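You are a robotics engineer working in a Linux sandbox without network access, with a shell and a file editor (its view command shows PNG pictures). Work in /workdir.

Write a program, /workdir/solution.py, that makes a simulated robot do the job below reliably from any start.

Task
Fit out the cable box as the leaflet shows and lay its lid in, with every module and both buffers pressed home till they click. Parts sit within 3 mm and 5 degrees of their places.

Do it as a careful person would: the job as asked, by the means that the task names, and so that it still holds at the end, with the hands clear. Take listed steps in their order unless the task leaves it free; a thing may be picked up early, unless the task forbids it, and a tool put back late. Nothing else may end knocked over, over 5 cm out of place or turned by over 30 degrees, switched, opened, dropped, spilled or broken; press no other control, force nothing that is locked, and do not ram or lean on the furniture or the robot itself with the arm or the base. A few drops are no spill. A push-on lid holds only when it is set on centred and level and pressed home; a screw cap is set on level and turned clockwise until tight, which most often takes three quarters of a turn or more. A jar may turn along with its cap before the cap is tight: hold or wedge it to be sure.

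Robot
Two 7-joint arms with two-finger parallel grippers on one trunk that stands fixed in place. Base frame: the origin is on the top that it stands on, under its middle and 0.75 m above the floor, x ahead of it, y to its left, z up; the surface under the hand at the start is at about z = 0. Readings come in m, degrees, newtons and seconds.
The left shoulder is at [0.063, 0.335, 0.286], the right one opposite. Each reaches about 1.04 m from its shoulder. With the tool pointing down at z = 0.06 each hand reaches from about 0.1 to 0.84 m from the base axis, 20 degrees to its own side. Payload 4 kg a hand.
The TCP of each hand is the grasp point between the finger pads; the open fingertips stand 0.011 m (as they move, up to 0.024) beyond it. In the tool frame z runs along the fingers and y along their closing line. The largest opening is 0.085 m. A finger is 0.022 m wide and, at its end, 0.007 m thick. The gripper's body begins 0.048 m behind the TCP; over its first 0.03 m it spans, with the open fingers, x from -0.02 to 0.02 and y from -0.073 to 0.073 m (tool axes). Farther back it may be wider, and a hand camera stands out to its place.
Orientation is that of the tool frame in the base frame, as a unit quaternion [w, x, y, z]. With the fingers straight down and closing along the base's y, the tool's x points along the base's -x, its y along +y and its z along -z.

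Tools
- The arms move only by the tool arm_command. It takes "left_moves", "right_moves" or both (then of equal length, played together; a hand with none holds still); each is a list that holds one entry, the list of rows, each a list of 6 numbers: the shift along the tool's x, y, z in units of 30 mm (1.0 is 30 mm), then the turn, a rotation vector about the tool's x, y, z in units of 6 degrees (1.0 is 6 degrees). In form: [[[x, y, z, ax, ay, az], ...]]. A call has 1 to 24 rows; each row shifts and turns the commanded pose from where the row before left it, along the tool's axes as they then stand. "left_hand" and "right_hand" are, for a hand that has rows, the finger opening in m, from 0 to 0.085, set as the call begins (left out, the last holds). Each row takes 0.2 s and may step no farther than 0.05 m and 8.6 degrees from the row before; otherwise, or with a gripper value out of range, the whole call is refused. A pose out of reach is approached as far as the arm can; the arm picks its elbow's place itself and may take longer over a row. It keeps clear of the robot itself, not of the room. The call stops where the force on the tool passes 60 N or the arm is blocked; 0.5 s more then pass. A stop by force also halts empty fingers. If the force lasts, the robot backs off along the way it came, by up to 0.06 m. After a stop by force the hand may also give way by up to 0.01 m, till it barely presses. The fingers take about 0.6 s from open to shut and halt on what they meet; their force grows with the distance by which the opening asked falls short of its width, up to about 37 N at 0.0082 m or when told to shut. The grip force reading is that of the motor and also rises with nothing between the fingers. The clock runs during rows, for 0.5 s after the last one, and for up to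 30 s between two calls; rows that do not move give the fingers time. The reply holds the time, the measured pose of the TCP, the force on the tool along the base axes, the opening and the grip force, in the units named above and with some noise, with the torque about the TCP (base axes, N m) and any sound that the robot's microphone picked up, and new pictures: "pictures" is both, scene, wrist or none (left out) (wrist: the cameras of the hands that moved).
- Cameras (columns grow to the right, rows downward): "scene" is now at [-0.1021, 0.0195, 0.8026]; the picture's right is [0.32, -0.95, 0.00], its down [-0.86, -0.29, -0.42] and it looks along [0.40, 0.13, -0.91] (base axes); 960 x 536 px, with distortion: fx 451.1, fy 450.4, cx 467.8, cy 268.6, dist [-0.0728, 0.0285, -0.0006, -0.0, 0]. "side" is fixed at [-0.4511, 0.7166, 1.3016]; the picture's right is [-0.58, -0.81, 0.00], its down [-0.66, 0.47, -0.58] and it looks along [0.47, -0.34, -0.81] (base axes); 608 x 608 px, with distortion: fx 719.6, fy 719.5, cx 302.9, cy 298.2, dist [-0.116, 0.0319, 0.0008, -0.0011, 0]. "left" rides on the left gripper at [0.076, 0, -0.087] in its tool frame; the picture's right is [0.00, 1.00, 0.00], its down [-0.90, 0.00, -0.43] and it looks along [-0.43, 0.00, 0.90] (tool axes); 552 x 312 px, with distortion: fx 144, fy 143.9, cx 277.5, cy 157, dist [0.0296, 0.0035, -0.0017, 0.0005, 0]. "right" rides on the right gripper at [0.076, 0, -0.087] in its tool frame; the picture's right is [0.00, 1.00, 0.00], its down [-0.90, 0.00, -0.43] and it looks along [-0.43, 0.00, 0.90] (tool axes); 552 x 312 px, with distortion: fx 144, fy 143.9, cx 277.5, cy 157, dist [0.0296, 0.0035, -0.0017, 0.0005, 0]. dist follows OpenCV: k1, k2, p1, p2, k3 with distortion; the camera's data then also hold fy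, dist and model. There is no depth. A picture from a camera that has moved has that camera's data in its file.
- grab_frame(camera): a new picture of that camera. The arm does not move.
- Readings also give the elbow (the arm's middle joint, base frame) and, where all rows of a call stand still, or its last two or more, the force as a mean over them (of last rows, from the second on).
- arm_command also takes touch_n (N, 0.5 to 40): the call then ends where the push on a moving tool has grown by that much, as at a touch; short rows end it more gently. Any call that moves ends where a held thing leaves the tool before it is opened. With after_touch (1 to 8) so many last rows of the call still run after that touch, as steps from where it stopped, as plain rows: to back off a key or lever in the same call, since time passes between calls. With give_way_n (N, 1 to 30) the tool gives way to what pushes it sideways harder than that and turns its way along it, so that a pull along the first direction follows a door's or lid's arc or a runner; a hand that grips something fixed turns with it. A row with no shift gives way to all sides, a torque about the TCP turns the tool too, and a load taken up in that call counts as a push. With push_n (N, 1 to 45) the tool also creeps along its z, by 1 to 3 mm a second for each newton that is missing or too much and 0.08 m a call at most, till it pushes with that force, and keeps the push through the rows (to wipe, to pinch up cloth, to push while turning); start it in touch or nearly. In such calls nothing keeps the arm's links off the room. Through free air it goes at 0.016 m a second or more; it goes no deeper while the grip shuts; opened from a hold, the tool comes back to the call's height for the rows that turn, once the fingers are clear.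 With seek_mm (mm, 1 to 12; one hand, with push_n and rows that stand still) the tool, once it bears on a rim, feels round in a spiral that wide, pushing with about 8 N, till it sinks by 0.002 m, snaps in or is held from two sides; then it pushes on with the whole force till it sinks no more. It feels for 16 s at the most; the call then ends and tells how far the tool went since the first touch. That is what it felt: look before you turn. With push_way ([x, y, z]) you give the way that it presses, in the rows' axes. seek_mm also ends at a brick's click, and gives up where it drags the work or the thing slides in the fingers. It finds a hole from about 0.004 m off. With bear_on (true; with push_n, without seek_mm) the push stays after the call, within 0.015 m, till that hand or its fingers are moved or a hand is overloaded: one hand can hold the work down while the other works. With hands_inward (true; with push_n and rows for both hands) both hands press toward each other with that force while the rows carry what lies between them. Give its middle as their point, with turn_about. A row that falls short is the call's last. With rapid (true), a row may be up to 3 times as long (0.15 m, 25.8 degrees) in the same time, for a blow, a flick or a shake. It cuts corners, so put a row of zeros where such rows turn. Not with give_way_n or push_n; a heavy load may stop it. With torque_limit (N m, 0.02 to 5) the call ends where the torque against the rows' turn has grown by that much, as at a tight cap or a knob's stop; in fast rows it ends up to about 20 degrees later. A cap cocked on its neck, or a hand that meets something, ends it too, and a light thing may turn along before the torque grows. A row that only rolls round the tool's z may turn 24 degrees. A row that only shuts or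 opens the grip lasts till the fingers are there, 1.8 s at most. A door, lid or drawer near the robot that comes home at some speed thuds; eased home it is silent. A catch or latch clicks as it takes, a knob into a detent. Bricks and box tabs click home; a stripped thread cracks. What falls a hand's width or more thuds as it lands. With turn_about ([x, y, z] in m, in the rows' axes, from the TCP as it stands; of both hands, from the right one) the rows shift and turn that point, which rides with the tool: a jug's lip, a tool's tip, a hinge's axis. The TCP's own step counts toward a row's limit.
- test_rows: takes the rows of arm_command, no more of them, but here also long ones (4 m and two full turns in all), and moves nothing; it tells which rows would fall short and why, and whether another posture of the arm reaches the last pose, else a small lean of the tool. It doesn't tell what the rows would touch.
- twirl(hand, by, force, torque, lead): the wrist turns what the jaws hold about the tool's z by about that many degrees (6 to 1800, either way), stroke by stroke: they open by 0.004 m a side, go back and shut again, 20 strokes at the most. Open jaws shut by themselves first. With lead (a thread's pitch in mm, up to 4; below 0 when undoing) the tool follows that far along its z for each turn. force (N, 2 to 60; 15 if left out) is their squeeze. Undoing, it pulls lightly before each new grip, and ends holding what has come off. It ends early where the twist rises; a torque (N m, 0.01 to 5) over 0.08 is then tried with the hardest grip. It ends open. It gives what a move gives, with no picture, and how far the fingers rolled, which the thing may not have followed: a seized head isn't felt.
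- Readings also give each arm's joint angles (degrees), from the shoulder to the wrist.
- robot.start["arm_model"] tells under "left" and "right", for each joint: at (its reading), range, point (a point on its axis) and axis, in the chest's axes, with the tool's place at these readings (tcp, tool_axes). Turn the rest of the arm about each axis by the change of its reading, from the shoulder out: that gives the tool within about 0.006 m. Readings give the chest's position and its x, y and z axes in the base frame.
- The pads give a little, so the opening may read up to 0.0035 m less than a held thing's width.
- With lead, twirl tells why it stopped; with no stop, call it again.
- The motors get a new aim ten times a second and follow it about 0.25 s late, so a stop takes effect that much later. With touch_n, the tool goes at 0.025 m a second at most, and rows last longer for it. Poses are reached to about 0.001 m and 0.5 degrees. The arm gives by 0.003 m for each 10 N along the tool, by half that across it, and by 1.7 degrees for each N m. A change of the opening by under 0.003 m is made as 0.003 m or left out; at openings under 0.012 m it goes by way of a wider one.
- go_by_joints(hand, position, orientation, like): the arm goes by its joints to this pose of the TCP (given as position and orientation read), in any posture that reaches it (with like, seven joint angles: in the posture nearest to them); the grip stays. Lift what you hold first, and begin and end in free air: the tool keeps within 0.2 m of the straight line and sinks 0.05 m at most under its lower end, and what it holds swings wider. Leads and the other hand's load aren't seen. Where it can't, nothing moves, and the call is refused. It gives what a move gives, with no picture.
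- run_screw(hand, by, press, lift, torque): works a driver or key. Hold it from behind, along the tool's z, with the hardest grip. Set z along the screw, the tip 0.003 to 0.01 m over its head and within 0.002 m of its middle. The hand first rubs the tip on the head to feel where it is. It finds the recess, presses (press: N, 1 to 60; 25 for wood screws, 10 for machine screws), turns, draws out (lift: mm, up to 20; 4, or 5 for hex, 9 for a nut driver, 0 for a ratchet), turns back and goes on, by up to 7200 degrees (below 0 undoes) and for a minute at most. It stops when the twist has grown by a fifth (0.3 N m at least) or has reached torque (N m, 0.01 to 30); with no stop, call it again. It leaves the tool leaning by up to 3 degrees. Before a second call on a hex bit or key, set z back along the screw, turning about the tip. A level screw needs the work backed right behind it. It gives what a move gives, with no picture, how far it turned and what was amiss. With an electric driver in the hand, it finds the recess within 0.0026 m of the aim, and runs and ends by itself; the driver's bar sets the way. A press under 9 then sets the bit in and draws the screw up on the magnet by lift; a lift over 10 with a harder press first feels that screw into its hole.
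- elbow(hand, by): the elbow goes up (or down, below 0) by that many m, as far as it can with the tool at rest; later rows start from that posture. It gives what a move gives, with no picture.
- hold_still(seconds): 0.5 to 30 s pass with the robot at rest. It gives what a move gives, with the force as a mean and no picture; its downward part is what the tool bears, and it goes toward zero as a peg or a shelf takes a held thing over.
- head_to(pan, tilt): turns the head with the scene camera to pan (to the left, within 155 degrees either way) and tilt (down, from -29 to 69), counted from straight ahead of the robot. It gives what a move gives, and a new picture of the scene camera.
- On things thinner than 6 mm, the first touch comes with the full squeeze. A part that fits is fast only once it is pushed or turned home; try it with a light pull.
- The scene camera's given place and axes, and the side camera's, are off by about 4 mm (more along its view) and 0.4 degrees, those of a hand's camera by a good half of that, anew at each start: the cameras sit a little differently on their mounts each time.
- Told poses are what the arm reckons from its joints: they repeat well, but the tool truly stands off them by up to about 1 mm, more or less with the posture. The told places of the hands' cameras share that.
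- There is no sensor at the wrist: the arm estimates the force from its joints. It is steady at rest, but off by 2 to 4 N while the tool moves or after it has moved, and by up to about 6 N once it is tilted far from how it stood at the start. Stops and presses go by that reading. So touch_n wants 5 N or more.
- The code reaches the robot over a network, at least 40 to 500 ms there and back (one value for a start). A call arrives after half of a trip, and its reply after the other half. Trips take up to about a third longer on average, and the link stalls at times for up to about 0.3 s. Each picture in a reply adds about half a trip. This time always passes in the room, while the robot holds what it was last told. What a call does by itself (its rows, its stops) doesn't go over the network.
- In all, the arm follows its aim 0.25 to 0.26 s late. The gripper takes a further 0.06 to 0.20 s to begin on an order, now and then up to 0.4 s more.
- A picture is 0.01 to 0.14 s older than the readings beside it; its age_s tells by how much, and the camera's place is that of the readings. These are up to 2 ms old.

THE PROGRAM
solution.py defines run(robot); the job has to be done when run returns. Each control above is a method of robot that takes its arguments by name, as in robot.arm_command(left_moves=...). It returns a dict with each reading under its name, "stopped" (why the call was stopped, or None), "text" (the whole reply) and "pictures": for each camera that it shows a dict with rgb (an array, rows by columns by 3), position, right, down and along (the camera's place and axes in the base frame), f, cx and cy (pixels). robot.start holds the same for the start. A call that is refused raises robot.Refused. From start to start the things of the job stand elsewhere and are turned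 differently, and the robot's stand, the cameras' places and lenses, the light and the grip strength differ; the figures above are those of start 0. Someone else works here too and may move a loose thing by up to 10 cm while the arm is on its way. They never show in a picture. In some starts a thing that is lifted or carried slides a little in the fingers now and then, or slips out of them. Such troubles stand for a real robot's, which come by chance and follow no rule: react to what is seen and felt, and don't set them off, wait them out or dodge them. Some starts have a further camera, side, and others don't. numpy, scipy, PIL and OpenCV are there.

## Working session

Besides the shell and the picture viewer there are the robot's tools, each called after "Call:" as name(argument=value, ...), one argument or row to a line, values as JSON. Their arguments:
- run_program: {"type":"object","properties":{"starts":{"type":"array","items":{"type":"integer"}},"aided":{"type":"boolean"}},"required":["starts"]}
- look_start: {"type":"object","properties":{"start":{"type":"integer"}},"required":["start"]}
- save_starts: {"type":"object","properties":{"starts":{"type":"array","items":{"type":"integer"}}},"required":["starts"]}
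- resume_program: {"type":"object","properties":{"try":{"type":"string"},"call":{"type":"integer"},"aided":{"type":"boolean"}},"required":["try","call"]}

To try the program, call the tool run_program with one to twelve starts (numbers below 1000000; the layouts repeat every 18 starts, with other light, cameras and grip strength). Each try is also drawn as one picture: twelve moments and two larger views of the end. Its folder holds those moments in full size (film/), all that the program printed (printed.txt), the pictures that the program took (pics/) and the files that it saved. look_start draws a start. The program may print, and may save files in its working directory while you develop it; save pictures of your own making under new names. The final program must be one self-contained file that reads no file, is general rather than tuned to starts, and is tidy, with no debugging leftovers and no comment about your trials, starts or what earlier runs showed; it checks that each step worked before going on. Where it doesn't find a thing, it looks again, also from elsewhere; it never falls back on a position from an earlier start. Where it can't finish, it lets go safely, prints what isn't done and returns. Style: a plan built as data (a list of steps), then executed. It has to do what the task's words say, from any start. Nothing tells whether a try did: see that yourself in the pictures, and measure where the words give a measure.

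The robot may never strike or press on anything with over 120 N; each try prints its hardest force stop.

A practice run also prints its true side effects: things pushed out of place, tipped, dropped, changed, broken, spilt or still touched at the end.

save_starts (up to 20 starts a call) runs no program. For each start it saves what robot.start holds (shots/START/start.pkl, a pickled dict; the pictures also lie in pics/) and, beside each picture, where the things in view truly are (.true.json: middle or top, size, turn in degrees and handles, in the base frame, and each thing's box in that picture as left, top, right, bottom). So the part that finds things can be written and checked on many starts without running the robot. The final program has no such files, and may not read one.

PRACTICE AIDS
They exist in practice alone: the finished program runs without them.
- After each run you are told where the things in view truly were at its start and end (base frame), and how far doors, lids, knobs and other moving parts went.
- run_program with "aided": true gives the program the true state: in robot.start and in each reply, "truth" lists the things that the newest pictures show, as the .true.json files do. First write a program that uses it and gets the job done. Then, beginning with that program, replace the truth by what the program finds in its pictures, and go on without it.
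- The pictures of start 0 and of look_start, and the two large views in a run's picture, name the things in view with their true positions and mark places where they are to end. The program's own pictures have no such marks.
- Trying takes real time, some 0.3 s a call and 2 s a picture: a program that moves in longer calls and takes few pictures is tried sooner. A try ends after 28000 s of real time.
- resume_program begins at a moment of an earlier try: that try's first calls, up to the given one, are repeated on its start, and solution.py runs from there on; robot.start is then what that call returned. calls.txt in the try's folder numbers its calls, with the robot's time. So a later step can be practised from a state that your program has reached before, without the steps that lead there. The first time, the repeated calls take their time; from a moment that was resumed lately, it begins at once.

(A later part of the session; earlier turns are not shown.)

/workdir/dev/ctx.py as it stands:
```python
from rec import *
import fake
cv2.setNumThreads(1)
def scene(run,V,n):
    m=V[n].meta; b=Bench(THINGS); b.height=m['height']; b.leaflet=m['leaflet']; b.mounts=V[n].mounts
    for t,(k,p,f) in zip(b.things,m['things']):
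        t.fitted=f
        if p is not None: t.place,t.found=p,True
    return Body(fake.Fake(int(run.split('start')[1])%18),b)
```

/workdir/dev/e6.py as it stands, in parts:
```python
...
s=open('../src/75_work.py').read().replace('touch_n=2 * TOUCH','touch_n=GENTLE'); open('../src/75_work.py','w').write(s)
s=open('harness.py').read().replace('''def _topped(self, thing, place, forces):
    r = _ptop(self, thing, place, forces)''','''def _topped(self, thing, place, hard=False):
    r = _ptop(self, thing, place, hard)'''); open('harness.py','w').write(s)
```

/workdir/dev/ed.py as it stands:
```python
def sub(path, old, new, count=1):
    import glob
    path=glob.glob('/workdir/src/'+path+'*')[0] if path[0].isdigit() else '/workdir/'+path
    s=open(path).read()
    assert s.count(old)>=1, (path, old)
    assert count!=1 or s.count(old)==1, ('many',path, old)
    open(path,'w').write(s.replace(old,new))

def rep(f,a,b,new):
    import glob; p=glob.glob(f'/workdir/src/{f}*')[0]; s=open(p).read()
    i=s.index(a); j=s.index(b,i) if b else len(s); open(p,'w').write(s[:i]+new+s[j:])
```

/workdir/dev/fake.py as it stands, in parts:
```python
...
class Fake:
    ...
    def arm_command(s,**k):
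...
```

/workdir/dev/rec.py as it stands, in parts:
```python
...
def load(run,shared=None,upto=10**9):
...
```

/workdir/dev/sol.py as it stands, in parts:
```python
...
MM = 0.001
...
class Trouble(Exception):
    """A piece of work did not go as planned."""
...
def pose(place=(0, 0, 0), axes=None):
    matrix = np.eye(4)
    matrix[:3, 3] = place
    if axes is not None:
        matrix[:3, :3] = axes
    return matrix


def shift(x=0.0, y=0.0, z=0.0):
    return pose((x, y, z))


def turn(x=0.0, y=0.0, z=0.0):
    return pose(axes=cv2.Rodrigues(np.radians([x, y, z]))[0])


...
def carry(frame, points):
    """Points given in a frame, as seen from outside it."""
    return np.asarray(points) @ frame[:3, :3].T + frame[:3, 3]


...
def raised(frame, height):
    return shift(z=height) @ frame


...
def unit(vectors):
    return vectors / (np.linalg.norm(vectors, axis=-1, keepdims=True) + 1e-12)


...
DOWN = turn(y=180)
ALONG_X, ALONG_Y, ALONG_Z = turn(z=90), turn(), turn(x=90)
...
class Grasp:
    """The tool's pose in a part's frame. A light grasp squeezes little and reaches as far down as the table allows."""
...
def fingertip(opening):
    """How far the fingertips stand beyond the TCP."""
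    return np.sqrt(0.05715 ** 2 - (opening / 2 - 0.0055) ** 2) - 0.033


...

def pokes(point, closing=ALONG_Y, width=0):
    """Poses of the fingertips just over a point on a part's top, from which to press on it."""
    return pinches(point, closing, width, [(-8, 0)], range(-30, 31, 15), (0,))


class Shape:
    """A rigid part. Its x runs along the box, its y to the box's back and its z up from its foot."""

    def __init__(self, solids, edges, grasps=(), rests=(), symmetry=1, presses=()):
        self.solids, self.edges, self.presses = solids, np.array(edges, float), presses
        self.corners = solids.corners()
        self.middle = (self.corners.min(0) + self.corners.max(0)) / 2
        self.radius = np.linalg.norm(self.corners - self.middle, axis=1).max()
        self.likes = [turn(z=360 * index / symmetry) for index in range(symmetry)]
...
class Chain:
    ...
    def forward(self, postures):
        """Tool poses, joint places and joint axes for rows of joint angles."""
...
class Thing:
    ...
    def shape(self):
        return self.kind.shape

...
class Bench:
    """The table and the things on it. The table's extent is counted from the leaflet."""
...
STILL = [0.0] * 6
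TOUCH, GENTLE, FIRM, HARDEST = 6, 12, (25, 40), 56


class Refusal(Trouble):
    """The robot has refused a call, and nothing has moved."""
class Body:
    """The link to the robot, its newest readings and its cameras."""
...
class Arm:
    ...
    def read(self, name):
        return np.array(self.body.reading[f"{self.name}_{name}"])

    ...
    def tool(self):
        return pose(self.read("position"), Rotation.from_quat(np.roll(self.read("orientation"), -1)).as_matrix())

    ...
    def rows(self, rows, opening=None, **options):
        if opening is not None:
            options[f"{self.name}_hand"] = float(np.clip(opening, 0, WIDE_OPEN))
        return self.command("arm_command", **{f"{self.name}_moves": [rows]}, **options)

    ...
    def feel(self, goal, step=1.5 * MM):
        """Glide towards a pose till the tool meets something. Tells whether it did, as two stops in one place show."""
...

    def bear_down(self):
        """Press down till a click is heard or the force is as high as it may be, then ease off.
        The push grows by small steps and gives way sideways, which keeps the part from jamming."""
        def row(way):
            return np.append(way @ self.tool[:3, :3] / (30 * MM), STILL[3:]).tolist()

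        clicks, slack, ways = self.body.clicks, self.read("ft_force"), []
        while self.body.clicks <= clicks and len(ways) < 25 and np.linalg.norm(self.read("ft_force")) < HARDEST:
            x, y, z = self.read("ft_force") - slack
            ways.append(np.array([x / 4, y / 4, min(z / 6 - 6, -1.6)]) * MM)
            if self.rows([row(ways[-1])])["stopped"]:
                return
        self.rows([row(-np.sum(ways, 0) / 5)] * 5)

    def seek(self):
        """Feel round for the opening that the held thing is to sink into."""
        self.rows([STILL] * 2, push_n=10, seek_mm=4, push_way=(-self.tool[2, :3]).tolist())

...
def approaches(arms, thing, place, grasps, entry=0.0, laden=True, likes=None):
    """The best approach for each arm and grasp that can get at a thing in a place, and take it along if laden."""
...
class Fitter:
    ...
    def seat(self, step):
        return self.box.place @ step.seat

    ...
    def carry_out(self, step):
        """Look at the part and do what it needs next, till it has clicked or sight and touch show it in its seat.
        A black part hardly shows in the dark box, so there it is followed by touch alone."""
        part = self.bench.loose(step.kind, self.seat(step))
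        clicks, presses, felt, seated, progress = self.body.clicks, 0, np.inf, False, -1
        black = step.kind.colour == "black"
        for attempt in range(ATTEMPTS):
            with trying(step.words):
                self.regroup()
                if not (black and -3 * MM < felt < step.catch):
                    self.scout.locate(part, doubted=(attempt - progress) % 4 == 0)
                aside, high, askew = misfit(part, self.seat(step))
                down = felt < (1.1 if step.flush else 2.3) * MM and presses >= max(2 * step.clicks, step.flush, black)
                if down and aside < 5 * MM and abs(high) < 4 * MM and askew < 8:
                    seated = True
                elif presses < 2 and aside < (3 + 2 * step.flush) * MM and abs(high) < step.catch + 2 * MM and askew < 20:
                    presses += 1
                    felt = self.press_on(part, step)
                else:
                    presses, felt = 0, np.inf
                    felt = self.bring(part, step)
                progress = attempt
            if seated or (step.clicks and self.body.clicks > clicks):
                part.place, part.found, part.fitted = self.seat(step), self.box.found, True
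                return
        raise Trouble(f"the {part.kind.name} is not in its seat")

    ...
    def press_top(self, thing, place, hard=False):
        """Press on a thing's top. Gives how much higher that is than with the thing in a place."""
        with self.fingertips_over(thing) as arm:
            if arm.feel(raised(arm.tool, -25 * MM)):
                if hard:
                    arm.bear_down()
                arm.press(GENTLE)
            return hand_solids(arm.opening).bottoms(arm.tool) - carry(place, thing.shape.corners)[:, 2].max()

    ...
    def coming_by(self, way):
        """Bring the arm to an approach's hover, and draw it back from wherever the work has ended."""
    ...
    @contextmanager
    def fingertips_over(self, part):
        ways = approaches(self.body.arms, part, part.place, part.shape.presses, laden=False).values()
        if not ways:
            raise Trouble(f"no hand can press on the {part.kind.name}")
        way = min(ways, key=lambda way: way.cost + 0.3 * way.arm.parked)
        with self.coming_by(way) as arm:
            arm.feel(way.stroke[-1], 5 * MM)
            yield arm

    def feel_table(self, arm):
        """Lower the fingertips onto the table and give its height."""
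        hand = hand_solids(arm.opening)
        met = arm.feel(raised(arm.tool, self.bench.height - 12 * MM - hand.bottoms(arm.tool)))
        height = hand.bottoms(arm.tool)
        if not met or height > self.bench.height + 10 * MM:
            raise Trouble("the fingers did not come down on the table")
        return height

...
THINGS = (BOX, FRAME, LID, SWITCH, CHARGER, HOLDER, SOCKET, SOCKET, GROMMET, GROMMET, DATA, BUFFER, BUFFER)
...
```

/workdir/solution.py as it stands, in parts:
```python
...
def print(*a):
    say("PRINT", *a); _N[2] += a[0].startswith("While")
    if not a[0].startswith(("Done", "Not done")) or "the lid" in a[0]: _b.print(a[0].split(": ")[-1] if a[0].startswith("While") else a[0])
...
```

```bash
cd /workdir/dev && grep -n "^\(19[89]\|73[1-5]\)\b" ../runs/040_start102/calls.txt | cut -c1-150; grep -c REFUSED ../runs/040_start102/log.txt; grep "c731 \|c733 \|c198 " ../runs/040_start102/log.txt | cut -c1-30; ls x_*; cat resume.py; cat build.py; tail -32 ../runs/039_start89/solution.py
```

```text
198:198 580.4 s arm_command
199:199 581.4 s arm_command
731:731 1626.9 s arm_command
732:732 1629.4 s arm_command
733:733 1631.2 s arm_command
734:734 1632.2 s arm_command
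735:735 1633.2 s arm_command
0
   c198 t580 cpu116 arm {'righ
   c731 t1627 cpu185 arm {'lef
   c733 t1631 cpu185 arm {'lef
x_drop.py
x_flat.py
x_nudge.py
x_stock.py
x_survey.py
x_wig.py
def _resumed(self):
    b = self.bench; run_, k = open('/workdir/dev/resume.txt').read().split()
    things, mounts, b.height, b.leaflet, _N[0] = _pickle.load(open(f'/workdir/runs/{run_}/state{k}.pkl', 'rb'))
    b.mounts.update(mounts)
    for t, (p, f, g) in zip(b.things, things): t.place, t.found, t.fitted = p, f, g
del PLAN[:int(open('/workdir/dev/resume.txt').read().split()[1])]
Fitter.prepare = _resumed
Fitter.make_room = lambda self, steps: None
import glob,sys,os
os.chdir('/workdir')
s='\n\n'.join(open(f).read() for f in sorted(glob.glob('src/*.py')))
open('dev/sol.py','w').write(s)
a=sys.argv[1:]
if a==['final']: open('solution.py','w').write(s)
elif a: open('solution.py','w').write(s+''.join('\n\n'+open(f'dev/{n}.py').read() for n in a))
import numpy as np
from scipy.spatial.transform import Rotation
def run(robot):
    r = robot.start; F0 = np.array(r["left_ft_force"])
    def go(v, n=1):
        R = Rotation.from_quat(np.roll(r["left_orientation"], -1)).as_matrix()
        q = robot.arm_command(left_moves=[[[*(R.T @ v / 30), 0, 0, 0]] * n])
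        heard = [l for l in q["text"].split("\n") if l.startswith("heard")]
        print([round(x * 1e3, 1) for x in q["left_position"]], q["left_ft_force"], heard or "", (q["stopped"] or "")[25:80])
        return q, heard
    r, _ = go(np.array([0, 0, -2]), 6)
    for i in range(14):
        F = np.array(r["left_ft_force"]) - F0
        r, heard = go(np.array([F[0] * 0.25, F[1] * 0.25, -1.7]))
        if heard or r["stopped"]: break
    go(np.array([0, 0, 5]), 8)
    raise SystemExit(1)
```

```bash
cd /workdir && cat > dev/xp_head.py <<'E'
import numpy as np
from scipy.spatial.transform import Rotation
class X:
    def __init__(s, robot, hand): s.robot, s.h, s.r = robot, hand, robot.start
    @property
    def R(s): return Rotation.from_quat(np.roll(s.r[s.h + "_orientation"], -1)).as_matrix()
    @property
    def F(s): return np.array(s.r[s.h + "_ft_force"])
    @property
    def p(s): return np.array(s.r[s.h + "_position"]) * 1e3
    def go(s, v, n=1, **kw):
        if "push_n" in kw: kw["push_way"] = (-s.R[2]).tolist()
        s.r = q = s.robot.arm_command(**{s.h + "_moves": [[[*(s.R.T @ np.array(v) / 30), 0, 0, 0]] * n]}, **kw)
        kw.pop("push_way", None)
        s.heard = [l for l in q["text"].split("\n") if l.startswith("heard")]
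        odd = [l[:160] for l in q["text"].split("\n") if not l.startswith(("left", "right", "t:", "chest", "head ", "heard", "stopped"))]
        print(kw, "t%.1f" % q["t"], s.p.round(1).tolist(), s.F.tolist(), s.heard or "", (q["stopped"] or "")[8:110], odd or "")
        return q["stopped"]
E
(cat dev/xp_head.py; cat <<'E'
def run(robot):
    x = X(robot, "left")
    x.go((0, 0, 3), 3)
    corners = [x.p + x.R @ (s * 10, 0, 24) for s in (1, -1)]
    low = min(corners, key=lambda c: c[2]); mid = np.array([189.3, -439.5])
    x.go((*(mid - low[:2]), 0)); x.go((0, 0, -1.5), 10, touch_n=6)
    x.go((0, 0, 0), 10, push_n=45)
    x.go((0, 0, 0), 3)
    x.go((0, 0, 2), 3)
    x.go((0, 0, 5), 6)
    raise SystemExit(1)
E
) > solution.py; grep "note buffer" runs/040_start102/log.txt | sed -n 8,16p | cut -c1-80
```

```text
 note buffer (193.8 -410.8 100.3 | yaw 81.9 tilt 0.1) sup 0.75 shown 15 score 0.
 note buffer (188.8 -439.9 48.6 | yaw 81.4 tilt 0.0) sup 0.64 shown 15 score 0.0
 note buffer (188.9 -441.9 36.7 | yaw -250.3 tilt 5.6) sup 0.74 shown 45 score 0
 note buffer (187.8 -441.3 37.2 | yaw 27.1 tilt 3.3) sup 0.76 shown 43 score 0.6
 note buffer (187.8 -442.2 36.9 | yaw -250.7 tilt 4.2) sup 0.78 shown 37 score 0
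 note buffer (-30.4 -62.1 -0.3 | yaw -123.5 tilt 90.0) sup 0.67 shown 0 score 0.
 note buffer (-30.7 -62.6 -0.3 | yaw -123.5 tilt 90.0) sup 0.81 shown 0 score 0.
 note buffer (373.1 -267.2 100.8 | yaw -217.8 tilt 0.2) sup 0.74 shown 15 score 
 note buffer (398.1 -284.6 47.3 | yaw -218.5 tilt 0.2) sup 0.75 shown 15 score 0
```

Call:
resume_program(
  try="040_start102",
  call=733,
)

```text
start 102: the program crashed; ended at 1642 s after 7 calls; force stops 1, the hardest at 61 N; side effects: cbox frame is still touched; picture: runs/041_start102/film.png
truly, at the start (base frame, m): cable box middle [0.3, -0.291, 0.022], turned 38.0 degrees; cord grommet middle [-0.158, 0.151, 0.008], turned 80.0 degrees; cord grommet middle [0.252, -0.101, 0.008], turned 4.0 degrees; flap frame middle [0.222, 0.09, 0.004], turned -37.0 degrees; flap lid middle [0.581, -0.171, 0.002], turned -44.0 degrees; switch module middle [0.528, -0.606, 0.01], turned 118.0 degrees; socket module middle [0.492, -0.309, 0.01], turned -143.0 degrees; socket module middle [0.427, -0.412, 0.01], turned 102.0 degrees; charger module middle [0.404, -0.53, 0.01], turned -82.0 degrees; data module middle [0.606, -0.401, 0.01], turned -26.0 degrees; lid buffer middle [-0.035, -0.069, -0.001], turned -122.0 degrees; lid buffer middle [0.079, -0.247, -0.001], turned 91.0 degrees; cable box leaflet middle [0.516, 0.119, 0.126], turned -39.0 degrees
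truly, at the end (base frame, m): cable box middle [0.273, -0.335, 0.022], turned 37.0 degrees; cord grommet middle [0.4, -0.24, 0.036], turned -143.0 degrees; cord grommet middle [0.147, -0.431, 0.054], turned -143.0 degrees; flap frame middle [0.276, -0.339, 0.062], turned 38.0 degrees; flap lid middle [0.581, -0.171, 0.002], turned -44.0 degrees; switch module middle [0.178, -0.392, 0.02], turned -143.0 degrees; socket module middle [0.265, -0.326, 0.018], turned 37.0 degrees; socket module middle [0.221, -0.359, 0.018], turned 37.0 degrees; charger module middle [0.309, -0.293, 0.019], turned 38.0 degrees; data module middle [0.353, -0.26, 0.018], turned 37.0 degrees; lid buffer middle [-0.035, -0.069, -0.001], turned -122.0 degrees; lid buffer middle [0.2, -0.455, 0.004], turned 121.0 degrees
{} t1630.3 [189.7, -428.8, 100.8] [-0.1, -2.3, 0.6]   ['stops so far: 3, the hardest at 61 N']
{} t1631.3 [189.0, -433.8, 100.9] [0.6, -2.0, 1.4]   ['stops so far: 3, the hardest at 61 N']
{'touch_n': 6} t1634.2 [189.4, -433.8, 86.6] [0.7, -1.5, 2.9]   ['stops so far: 3, the hardest at 61 N']
{'push_n': 45} t1637.0 [189.6, -435.0, 86.0] [-4.0, 21.8, 44.6]   ['stops so far: 3, the hardest at 61 N']
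{} t1638.4 [189.6, -435.1, 85.9] [-3.8, 21.4, 44.6]   ['stops so far: 3, the hardest at 61 N']
{} t1639.8 [189.3, -433.4, 85.4] [-3.4, 20.3, 39.2]   ['stops so far: 3, the hardest at 61 N']
{} t1641.8 [189.6, -433.5, 86.2] [-0.6, 1.3, 6.7]   ['stops so far: 3, the hardest at 61 N']
```

```bash
cd /workdir && sed -i 's/"heard", "stopped"))/"heard", "stop"))/' dev/xp_head.py && (cat dev/xp_head.py; cat <<'E'
def run(robot):
    x = X(robot, "left")
    x.go((0, 0, 3), 3)
    x.go((0, -5, 0)); x.go((0, 0, -1.5), 14, touch_n=6); F0 = x.F
    for f in (15, 25, 35, 45, 45, 45, 45):
        x.go((*((x.F - F0)[:2] / 4 / 2), 0), 2, push_n=f)
    for k in range(4):
        if x.go((0, 0, -2), 2, touch_n=20): break
    x.go((0, 0, 5), 10, touch_n=40)
    x.go((0, 0, -1.5), 24, touch_n=6)
    x.go((0, 0, -1.5), 24, touch_n=6)
    x.go((0, 0, 0), 10, push_n=45, give_way_n=5)
    x.go((0, 0, 0), 3, push_n=3)
    x.go((0, 0, 0), 3)
    raise SystemExit(1)
E
) > solution.py
```

```text
(no output)
```

Call:
resume_program(
  try="040_start102",
  call=733,
)

```text
start 102: the program crashed; ended at 1662 s after 20 calls; force stops 0; side effects: cbox frame is still touched; picture: runs/042_start102/film.png
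truly, at the start (base frame, m): cable box middle [0.3, -0.291, 0.022], turned 38.0 degrees; cord grommet middle [-0.158, 0.151, 0.008], turned 80.0 degrees; cord grommet middle [0.252, -0.101, 0.008], turned 4.0 degrees; flap frame middle [0.222, 0.09, 0.004], turned -37.0 degrees; flap lid middle [0.581, -0.171, 0.002], turned -44.0 degrees; switch module middle [0.528, -0.606, 0.01], turned 118.0 degrees; socket module middle [0.492, -0.309, 0.01], turned -143.0 degrees; socket module middle [0.427, -0.412, 0.01], turned 102.0 degrees; charger module middle [0.404, -0.53, 0.01], turned -82.0 degrees; data module middle [0.606, -0.401, 0.01], turned -26.0 degrees; lid buffer middle [-0.035, -0.069, -0.001], turned -122.0 degrees; lid buffer middle [0.079, -0.247, -0.001], turned 91.0 degrees; cable box leaflet middle [0.516, 0.119, 0.126], turned -39.0 degrees
truly, at the end (base frame, m): cable box middle [0.273, -0.335, 0.022], turned 37.0 degrees; cord grommet middle [0.4, -0.24, 0.036], turned -143.0 degrees; cord grommet middle [0.147, -0.431, 0.054], turned -144.0 degrees; flap frame middle [0.276, -0.339, 0.062], turned 38.0 degrees; flap lid middle [0.581, -0.171, 0.002], turned -44.0 degrees; switch module middle [0.178, -0.392, 0.02], turned -143.0 degrees; socket module middle [0.265, -0.326, 0.018], turned 37.0 degrees; socket module middle [0.221, -0.359, 0.018], turned 37.0 degrees; charger module middle [0.309, -0.293, 0.019], turned 38.0 degrees; data module middle [0.353, -0.26, 0.018], turned 37.0 degrees; lid buffer middle [-0.035, -0.069, -0.001], turned -122.0 degrees
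{} t1630.3 [189.7, -428.8, 100.8] [-0.1, -2.3, 0.6]   
{} t1631.3 [189.1, -434.1, 100.5] [0.3, -1.6, 1.4]   
{'touch_n': 6} t1634.9 [190.3, -434.3, 86.6] [-0.6, -0.4, 3.1]  in row 14 (left hand): the force on the tool changed by as much as was asked; the commanded pose now l 
{'push_n': 15} t1636.1 [190.3, -434.5, 86.4] [-1.3, 4.0, 11.1]   
{'push_n': 25} t1637.3 [190.2, -434.5, 86.3] [-2.0, 6.6, 19.0]   
{'push_n': 35} t1638.5 [190.2, -434.3, 86.1] [-2.3, 8.8, 29.0]   
{'push_n': 45} t1639.6 [190.0, -434.4, 86.2] [-2.5, 11.9, 38.9]   
{'push_n': 45} t1641.3 [190.0, -433.4, 86.5] [0.2, 0.3, 3.3]  in row 2 (left hand): the arm was blocked (hand on something outside); the commanded pose is now the m 
{'push_n': 45} t1642.5 [190.1, -433.8, 86.4] [-1.4, 6.8, 15.4]   
{'push_n': 45} t1643.7 [190.2, -433.7, 86.3] [-2.8, 12.5, 28.3]   
{'touch_n': 20} t1644.8 [190.1, -433.7, 86.2] [-2.6, 13.5, 30.9]   
{'touch_n': 20} t1646.0 [190.2, -433.8, 86.1] [-3.0, 16.3, 35.5]   
{'touch_n': 20} t1647.2 [190.2, -433.9, 86.1] [-3.6, 19.2, 40.2]   
{'touch_n': 20} t1648.4 [190.4, -434.1, 86.0] [-4.0, 22.1, 44.7]   
{'touch_n': 40} t1651.2 [190.6, -432.6, 95.6] [-0.1, -2.4, -0.4]   
{'touch_n': 6} t1654.1 [190.9, -432.8, 86.6] [0.0, -2.7, 1.6]  in row 11 (left hand): the force on the tool changed by as much as was asked; the commanded pose now l 
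{'touch_n': 6} t1656.0 [190.9, -432.4, 86.6] [0.3, -2.7, 1.4]  in row 5 (left hand): the force on the tool changed by as much as was asked; the commanded pose now li 
{'push_n': 45, 'give_way_n': 5} t1659.3 [190.6, -431.7, 86.7] [1.0, -2.7, 1.2]  in row 10 (left hand): the arm was blocked (hand on something outside); the commanded pose is now the  
{'push_n': 3} t1660.7 [190.8, -432.8, 86.3] [0.8, -2.5, 3.0]   
{} t1662.0 [190.8, -432.8, 86.3] [0.7, -2.3, 3.6]
```

```bash
cd /workdir/dev && OMP_NUM_THREADS=1 python - <<'E'
from ctx import *
import re
body=Body(fake.Fake(102%18),Bench(THINGS))
L=open('../runs/040_start102/log.txt').read().split('\n')
def tq(c,F=None,F0=None):
    l=next(l for l in L if l.startswith('   c%d '%c)); arm=body.arms['right_moves' in l]
    q=eval(re.search(r' q (\[.*?\])',l).group(1)); F=np.array(F or eval(re.search(r' F (\[.*?\])',l).group(1)))
    T,J,A=(x[0] for x in arm.chain.forward(np.array([q],float))); tip=carry(T,(0,0,.024))
    print(c,q,F,np.einsum('ij,ij->i',np.cross(tip-J,F),A).round(1), 'per N',np.einsum('ij,ij->i',np.cross(tip-J,[0,0,1]),A).round(2))
for c in (296,320,745,772,207,230): tq(c)
tq(733,[-4,22,44.7]); tq(733,[-2.5,11.9,38.9])
E
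```

```text
296 [69, 63, -1, 50, -16, 62, 80] [ 1.2  0.1 40.6] [ -0.8 -28.4  -3.1 -13.3  -2.9  -1.1  -0. ] per N [ 0.   -0.7  -0.09 -0.32 -0.08 -0.02 -0.  ]
320 [70, 63, 0, 49, -16, 62, 80] [ 0.1  1.9 38.2] [ -0.4 -26.5  -2.9 -11.9  -2.6  -0.6  -0. ] per N [ 0.   -0.71 -0.08 -0.33 -0.08 -0.03 -0.  ]
745 [77, 61, -2, 54, -6, 44, 27] [ 0.6  0.7 31.1] [ -0.5 -23.9  -1.2 -12.4  -0.7  -3.5  -0. ] per N [ 0.   -0.77 -0.05 -0.41 -0.03 -0.12 -0.  ]
772 [76, 65, -4, 42, -5, 56, 18] [ 0.8  2.4 34.2] [ -0.9 -26.1  -1.7 -12.8  -1.   -2.6  -0. ] per N [ 0.   -0.78 -0.07 -0.4  -0.04 -0.1  -0.  ]
207 [-42, 34, 0, 133, -8, 44, -4] [ 2.2 -1.1 55.7] [ 0.  -8.2 -1.5  4.1 -0.6  8.9 -0. ] per N [ 0.   -0.14 -0.03  0.1  -0.01  0.17 -0.  ]
230 [-43, 36, 0, 131, -8, 47, -3] [ 1.4 -0.9 58.2] [-0.  -8.2 -1.6  5.7 -0.6 10.4 -0. ] per N [ 0.   -0.13 -0.03  0.11 -0.01  0.19 -0.  ]
733 [77, 63, -2, 48, -6, 50, 26] [-4.  22.  44.7] [  0.3 -29.5  -2.4  -8.5  -1.1   2.2   0. ] per N [ 0.   -0.78 -0.05 -0.4  -0.03 -0.11 -0.  ]
733 [77, 63, -2, 48, -6, 50, 26] [-2.5 11.9 38.9] [  0.4 -27.4  -2.3 -10.5  -1.2  -0.3   0. ] per N [ 0.   -0.78 -0.05 -0.4  -0.03 -0.11 -0.  ]
```

```bash
cd /workdir/dev && python - <<'E'
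from ed import sub, rep
rep('25','def pokes','class Shape','''def pokes(point, closing=ALONG_Y, width=0):
    """Poses from which to press on a point of a part's top: the fingertips' lowest edge is just over it."""
    frame = pose(np.add(point, (0, 0, 8)) * MM) @ closing
    tips = [frame @ turn(y=lean) @ shift(-np.sign(lean) * 10 * MM, 0, fingertip(width * MM)) for lean in range(-45, 46, 15)]
    return [Grasp(tip @ DOWN @ turn(z=flip), width * MM, 0, (0,)) for tip in tips for flip in (0, 180)]


''')
sub('55','''TOUCH, GENTLE, FIRM, HARDEST = 6, 12, (25, 40), 56
''','''TOUCH, GENTLE, FIRM, HARDEST = 6, 12, (25, 40), 56
# How far beside the elbow the line of the hardest push may pass before the elbow gives up.
ELBOW_LEVER = 0.22
''')
rep('55','    def bear_down','    def seek','''    def bear_down(self):
        """Press down till a click is heard or the force is as high as it may be, then ease off. The push grows
        by small steps and gives way sideways, as far as the elbow allows, which keeps the part from jamming."""
        def row(way):
            return np.append(way @ self.tool[:3, :3] / (30 * MM), STILL[3:]).tolist()

        clicks, slack, ways = self.body.clicks, self.read("ft_force"), []
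        while self.body.clicks <= clicks and len(ways) < 32 and np.linalg.norm(self.read("ft_force")) < HARDEST:
            force = self.read("ft_force") - slack
            lever = np.linalg.norm(np.cross(self.read("position") - self.read("elbow"), unit(force)))
            ways.append(np.append(force[:2] / 4 * (lever < ELBOW_LEVER), min(force[2] / 6 - 6, -1.6)) * MM)
            if self.rows([row(ways[-1])])["stopped"]:
                return
        self.rows([row(-np.sum(ways, 0) / 5)] * 5)

''')
sub('75','''        with self.fingertips_over(thing) as arm:
            if arm.feel(raised(arm.tool, -25 * MM)):
                if hard:
                    arm.bear_down()
''','''        with self.fingertips_over(thing, hard) as arm:
            if arm.feel(raised(arm.tool, -25 * MM)):
                if hard:
                    arm.bear_down()
''')
rep('75','    def fingertips_over','    def feel_table','''    def fingertips_over(self, part, hard=False):
        """Bring the fingertips over a part. A hard press wants the elbow near, and is made in a new way each time."""
        def cost(way):
            elbow = way.arm.chain.forward(way.posture[None])[1][0, 3]
            lever = np.linalg.norm((elbow - part.middle)[:2])
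            return way.cost + 0.3 * way.arm.parked + hard * 15 * max(lever - ELBOW_LEVER, 0)

        ways = approaches(self.body.arms, part, part.place, part.shape.presses, laden=False).values()
        if not ways:
            raise Trouble(f"no hand can press on the {part.kind.name}")
        way = min(ways, key=cost)
        way.arm.failures += [way.stroke[-1] @ turn(z=flip) for flip in (0, 180) if hard]
        with self.coming_by(way) as arm:
            arm.feel(way.stroke[-1], 5 * MM)
            yield arm

''')
sub('75','''till it has clicked or sight and touch show it in its seat.
''','''till it has clicked or, if it has no catch, till sight and touch
        show it in its seat.''')
sub('75','''        A black part hardly shows in the dark box, so there it is followed by touch alone."""''',''' A black part hardly shows in the dark box, so there it is followed by touch alone."""''')
sub('75','''                down = felt < (1.1 if step.flush else 2.3) * MM and presses >= max(2 * step.clicks, step.flush, black)
                if down and aside < 5 * MM and abs(high) < 4 * MM and askew < 8:
                    seated = True
                elif presses < 2 and aside < (3 + 2 * step.flush) * MM and abs(high) < step.catch + 2 * MM and askew < 20:
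''','''                down = not step.clicks and felt < (1.1 if step.flush else 2.3) * MM and presses >= (step.flush or black)
                entered = aside < (3 + 2 * step.flush) * MM and abs(high) < step.catch + 2 * MM and askew < 20
                if down and aside < 5 * MM and abs(high) < 4 * MM and askew < 8:
                    seated = True
                elif entered and presses < (4 if step.clicks else 2):
''')
E
grep -n -A3 "^def unit" ../src/10_geometry.py; grep -n -A3 "def carry_out" ../src/75_work.py; python build.py && python - <<'E'
from sol import *
import pickle, os
things, mounts, h, leaf, n = pickle.load(open('../runs/040_start102/state0.pkl','rb'))
t1 = pickle.load(open('../runs/040_start102/state1.pkl','rb'))[0]
things[0]=t1[0]; things[3]=(raised(t1[3][0],.0036),True,False)
os.makedirs('../runs/zz',exist_ok=True); pickle.dump((things,mounts,h,leaf,181),open('../runs/zz/state0.pkl','wb'))
E
echo "zz 0" > resume.txt; python build.py harness resume
```

```text
95:def unit(vectors):
96-    return vectors / (np.linalg.norm(vectors, axis=-1, keepdims=True) + 1e-12)
97-
98-
76:    def carry_out(self, step):
77-        """Look at the part and do what it needs next, till it has clicked or, if it has no catch, till sight and touch
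78-        show it in its seat. A black part hardly shows in the dark box, so there it is followed by touch alone."""
79-        part = self.bench.loose(step.kind, self.seat(step))
```

Call:
resume_program(
  try="040_start102",
  call=181,
)

```text
start 102: the program ran to its end; ended at 1906 s after 624 calls; force stops 0; side effects: none; picture: runs/043_start102/film.png
truly, at the start (base frame, m): cable box middle [0.3, -0.291, 0.022], turned 38.0 degrees; cord grommet middle [-0.158, 0.151, 0.008], turned 80.0 degrees; cord grommet middle [0.252, -0.101, 0.008], turned 4.0 degrees; flap frame middle [0.222, 0.09, 0.004], turned -37.0 degrees; flap lid middle [0.581, -0.171, 0.002], turned -44.0 degrees; switch module middle [0.528, -0.606, 0.01], turned 118.0 degrees; socket module middle [0.492, -0.309, 0.01], turned -143.0 degrees; socket module middle [0.427, -0.412, 0.01], turned 102.0 degrees; charger module middle [0.404, -0.53, 0.01], turned -82.0 degrees; data module middle [0.606, -0.401, 0.01], turned -26.0 degrees; lid buffer middle [-0.035, -0.069, -0.001], turned -122.0 degrees; lid buffer middle [0.079, -0.247, -0.001], turned 91.0 degrees; cable box leaflet middle [0.516, 0.119, 0.126], turned -39.0 degrees
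truly, at the end (base frame, m): cable box middle [0.274, -0.337, 0.022], turned 37.0 degrees; cord grommet middle [0.4, -0.24, 0.036], turned -142.0 degrees; cord grommet middle [0.148, -0.433, 0.036], turned -143.0 degrees; flap frame middle [0.273, -0.337, 0.047], turned 37.0 degrees; flap lid middle [0.266, -0.328, 0.063], turned -143.0 degrees; switch module middle [0.179, -0.394, 0.018], turned -142.0 degrees; socket module middle [0.267, -0.327, 0.018], turned -143.0 degrees; socket module middle [0.223, -0.36, 0.018], turned 37.0 degrees; charger module middle [0.31, -0.294, 0.018], turned 37.0 degrees; data module middle [0.354, -0.26, 0.018], turned 37.0 degrees; lid buffer middle [0.398, -0.286, 0.045], turned 142.0 degrees; lid buffer middle [0.191, -0.443, 0.045], turned 179.0 degrees
the grommet slipped out of the fingers.
Done: lay the lid into the frame.
```

```bash
cd /workdir && ls && ls dev src runs 2>/dev/null | head -150 && wc -l src/* && cat dev/build.py
```

```text
dev
pics
runs
shots
solution.py
src
start0
dev:
a.png
b.png
ba.py
ba0.pkl
ba1.py
base0.py
bench.pkl
bench2.pkl
buf3_0.pkl
buf3_s.pkl
buf3_t.pkl
buf3_u.pkl
buf_0.pkl
buf_a.pkl
buf_c.pkl
buf_e0.pkl
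buf_e1.pkl
build.py
cases
clicks.py
ctx.py
det108.pkl
det111.pkl
det112.pkl
det113.pkl
drop.txt
e1.py
e2.py
e3.py
e4.py
e5.py
e6.py
ed.py
ev.sh
exp3.py
exp_common.py
fake.py
flat.txt
grid0.png
grid1.png
grid2.png
harness.py
ins.py
leaf.py
leaflets.pkl
lg.sh
mc1.txt
mc2.txt
mk_b2.py
mk_bench.py
mk_cases.py
o1.txt
o2.txt
p1.txt
p2.txt
rec.py
resume.py
resume.txt
show.py
show_starts.py
slips.py
sol.py
src040
t1.py
t_82.py
t_84.py
t_b2.py
t_b3.py
t_ba.py
t_box.py
t_box2.py
t_buf.py
t_buf2.py
t_buf3.py
t_buf4.py
t_buf5.py
t_buf6.py
t_bufoff.py
t_bufset.py
t_c1.py
t_carry.py
t_cases.py
t_cue.py
t_cue2.py
t_cue3.py
t_cue4.py
t_detect.py
t_f.py
t_f2.py
t_g.py
t_hold.py
t_leaf.py
t_lid.py
t_map.py
t_marks.py
t_marks2.py
t_mc.py
t_mosaic.py
t_plan.py
t_prof.py
t_ref.py
t_ref2.py
t_room.py
t_route.py
t_spot.py
t_stock.py
t_why.py
t_why2.py
t_x.py
t_x2.py
truth.py
vis.py
x_drop.py
x_flat.py
x_nudge.py
x_stock.py
x_survey.py
x_wig.py
xp_head.py
y_try.py

runs:
002_start4
003_start0
004_start0
006_start0
007_start0
008_start0
009_start0
010_start0
011_start0
012_start12
012_start2
012_start3
012_start5
012_start6
012_start7
013_start108
013_start109
013_start110
013_start111
013_start112
013_start113
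014_start128
014_start130
015_start127
015_start130
015_start134
015_start136
   103 src/10_geometry.py
   107 src/20_solids.py
   232 src/25_shapes.py
   122 src/30_view.py
   133 src/35_fit.py
    62 src/40_chain.py
   109 src/45_planner.py
    50 src/50_leaflet.py
    98 src/52_bench.py
   222 src/55_arm.py
    84 src/60_survey.py
   291 src/62_search.py
   175 src/64_scout.py
   196 src/70_grasps.py
   316 src/75_work.py
    36 src/80_plan.py
  2336 total
import glob,sys,os
os.chdir('/workdir')
s='\n\n'.join(open(f).read() for f in sorted(glob.glob('src/*.py')))
open('dev/sol.py','w').write(s)
a=sys.argv[1:]
if a==['final']: open('solution.py','w').write(s)
elif a: open('solution.py','w').write(s+''.join('\n\n'+open(f'dev/{n}.py').read() for n in a))
```

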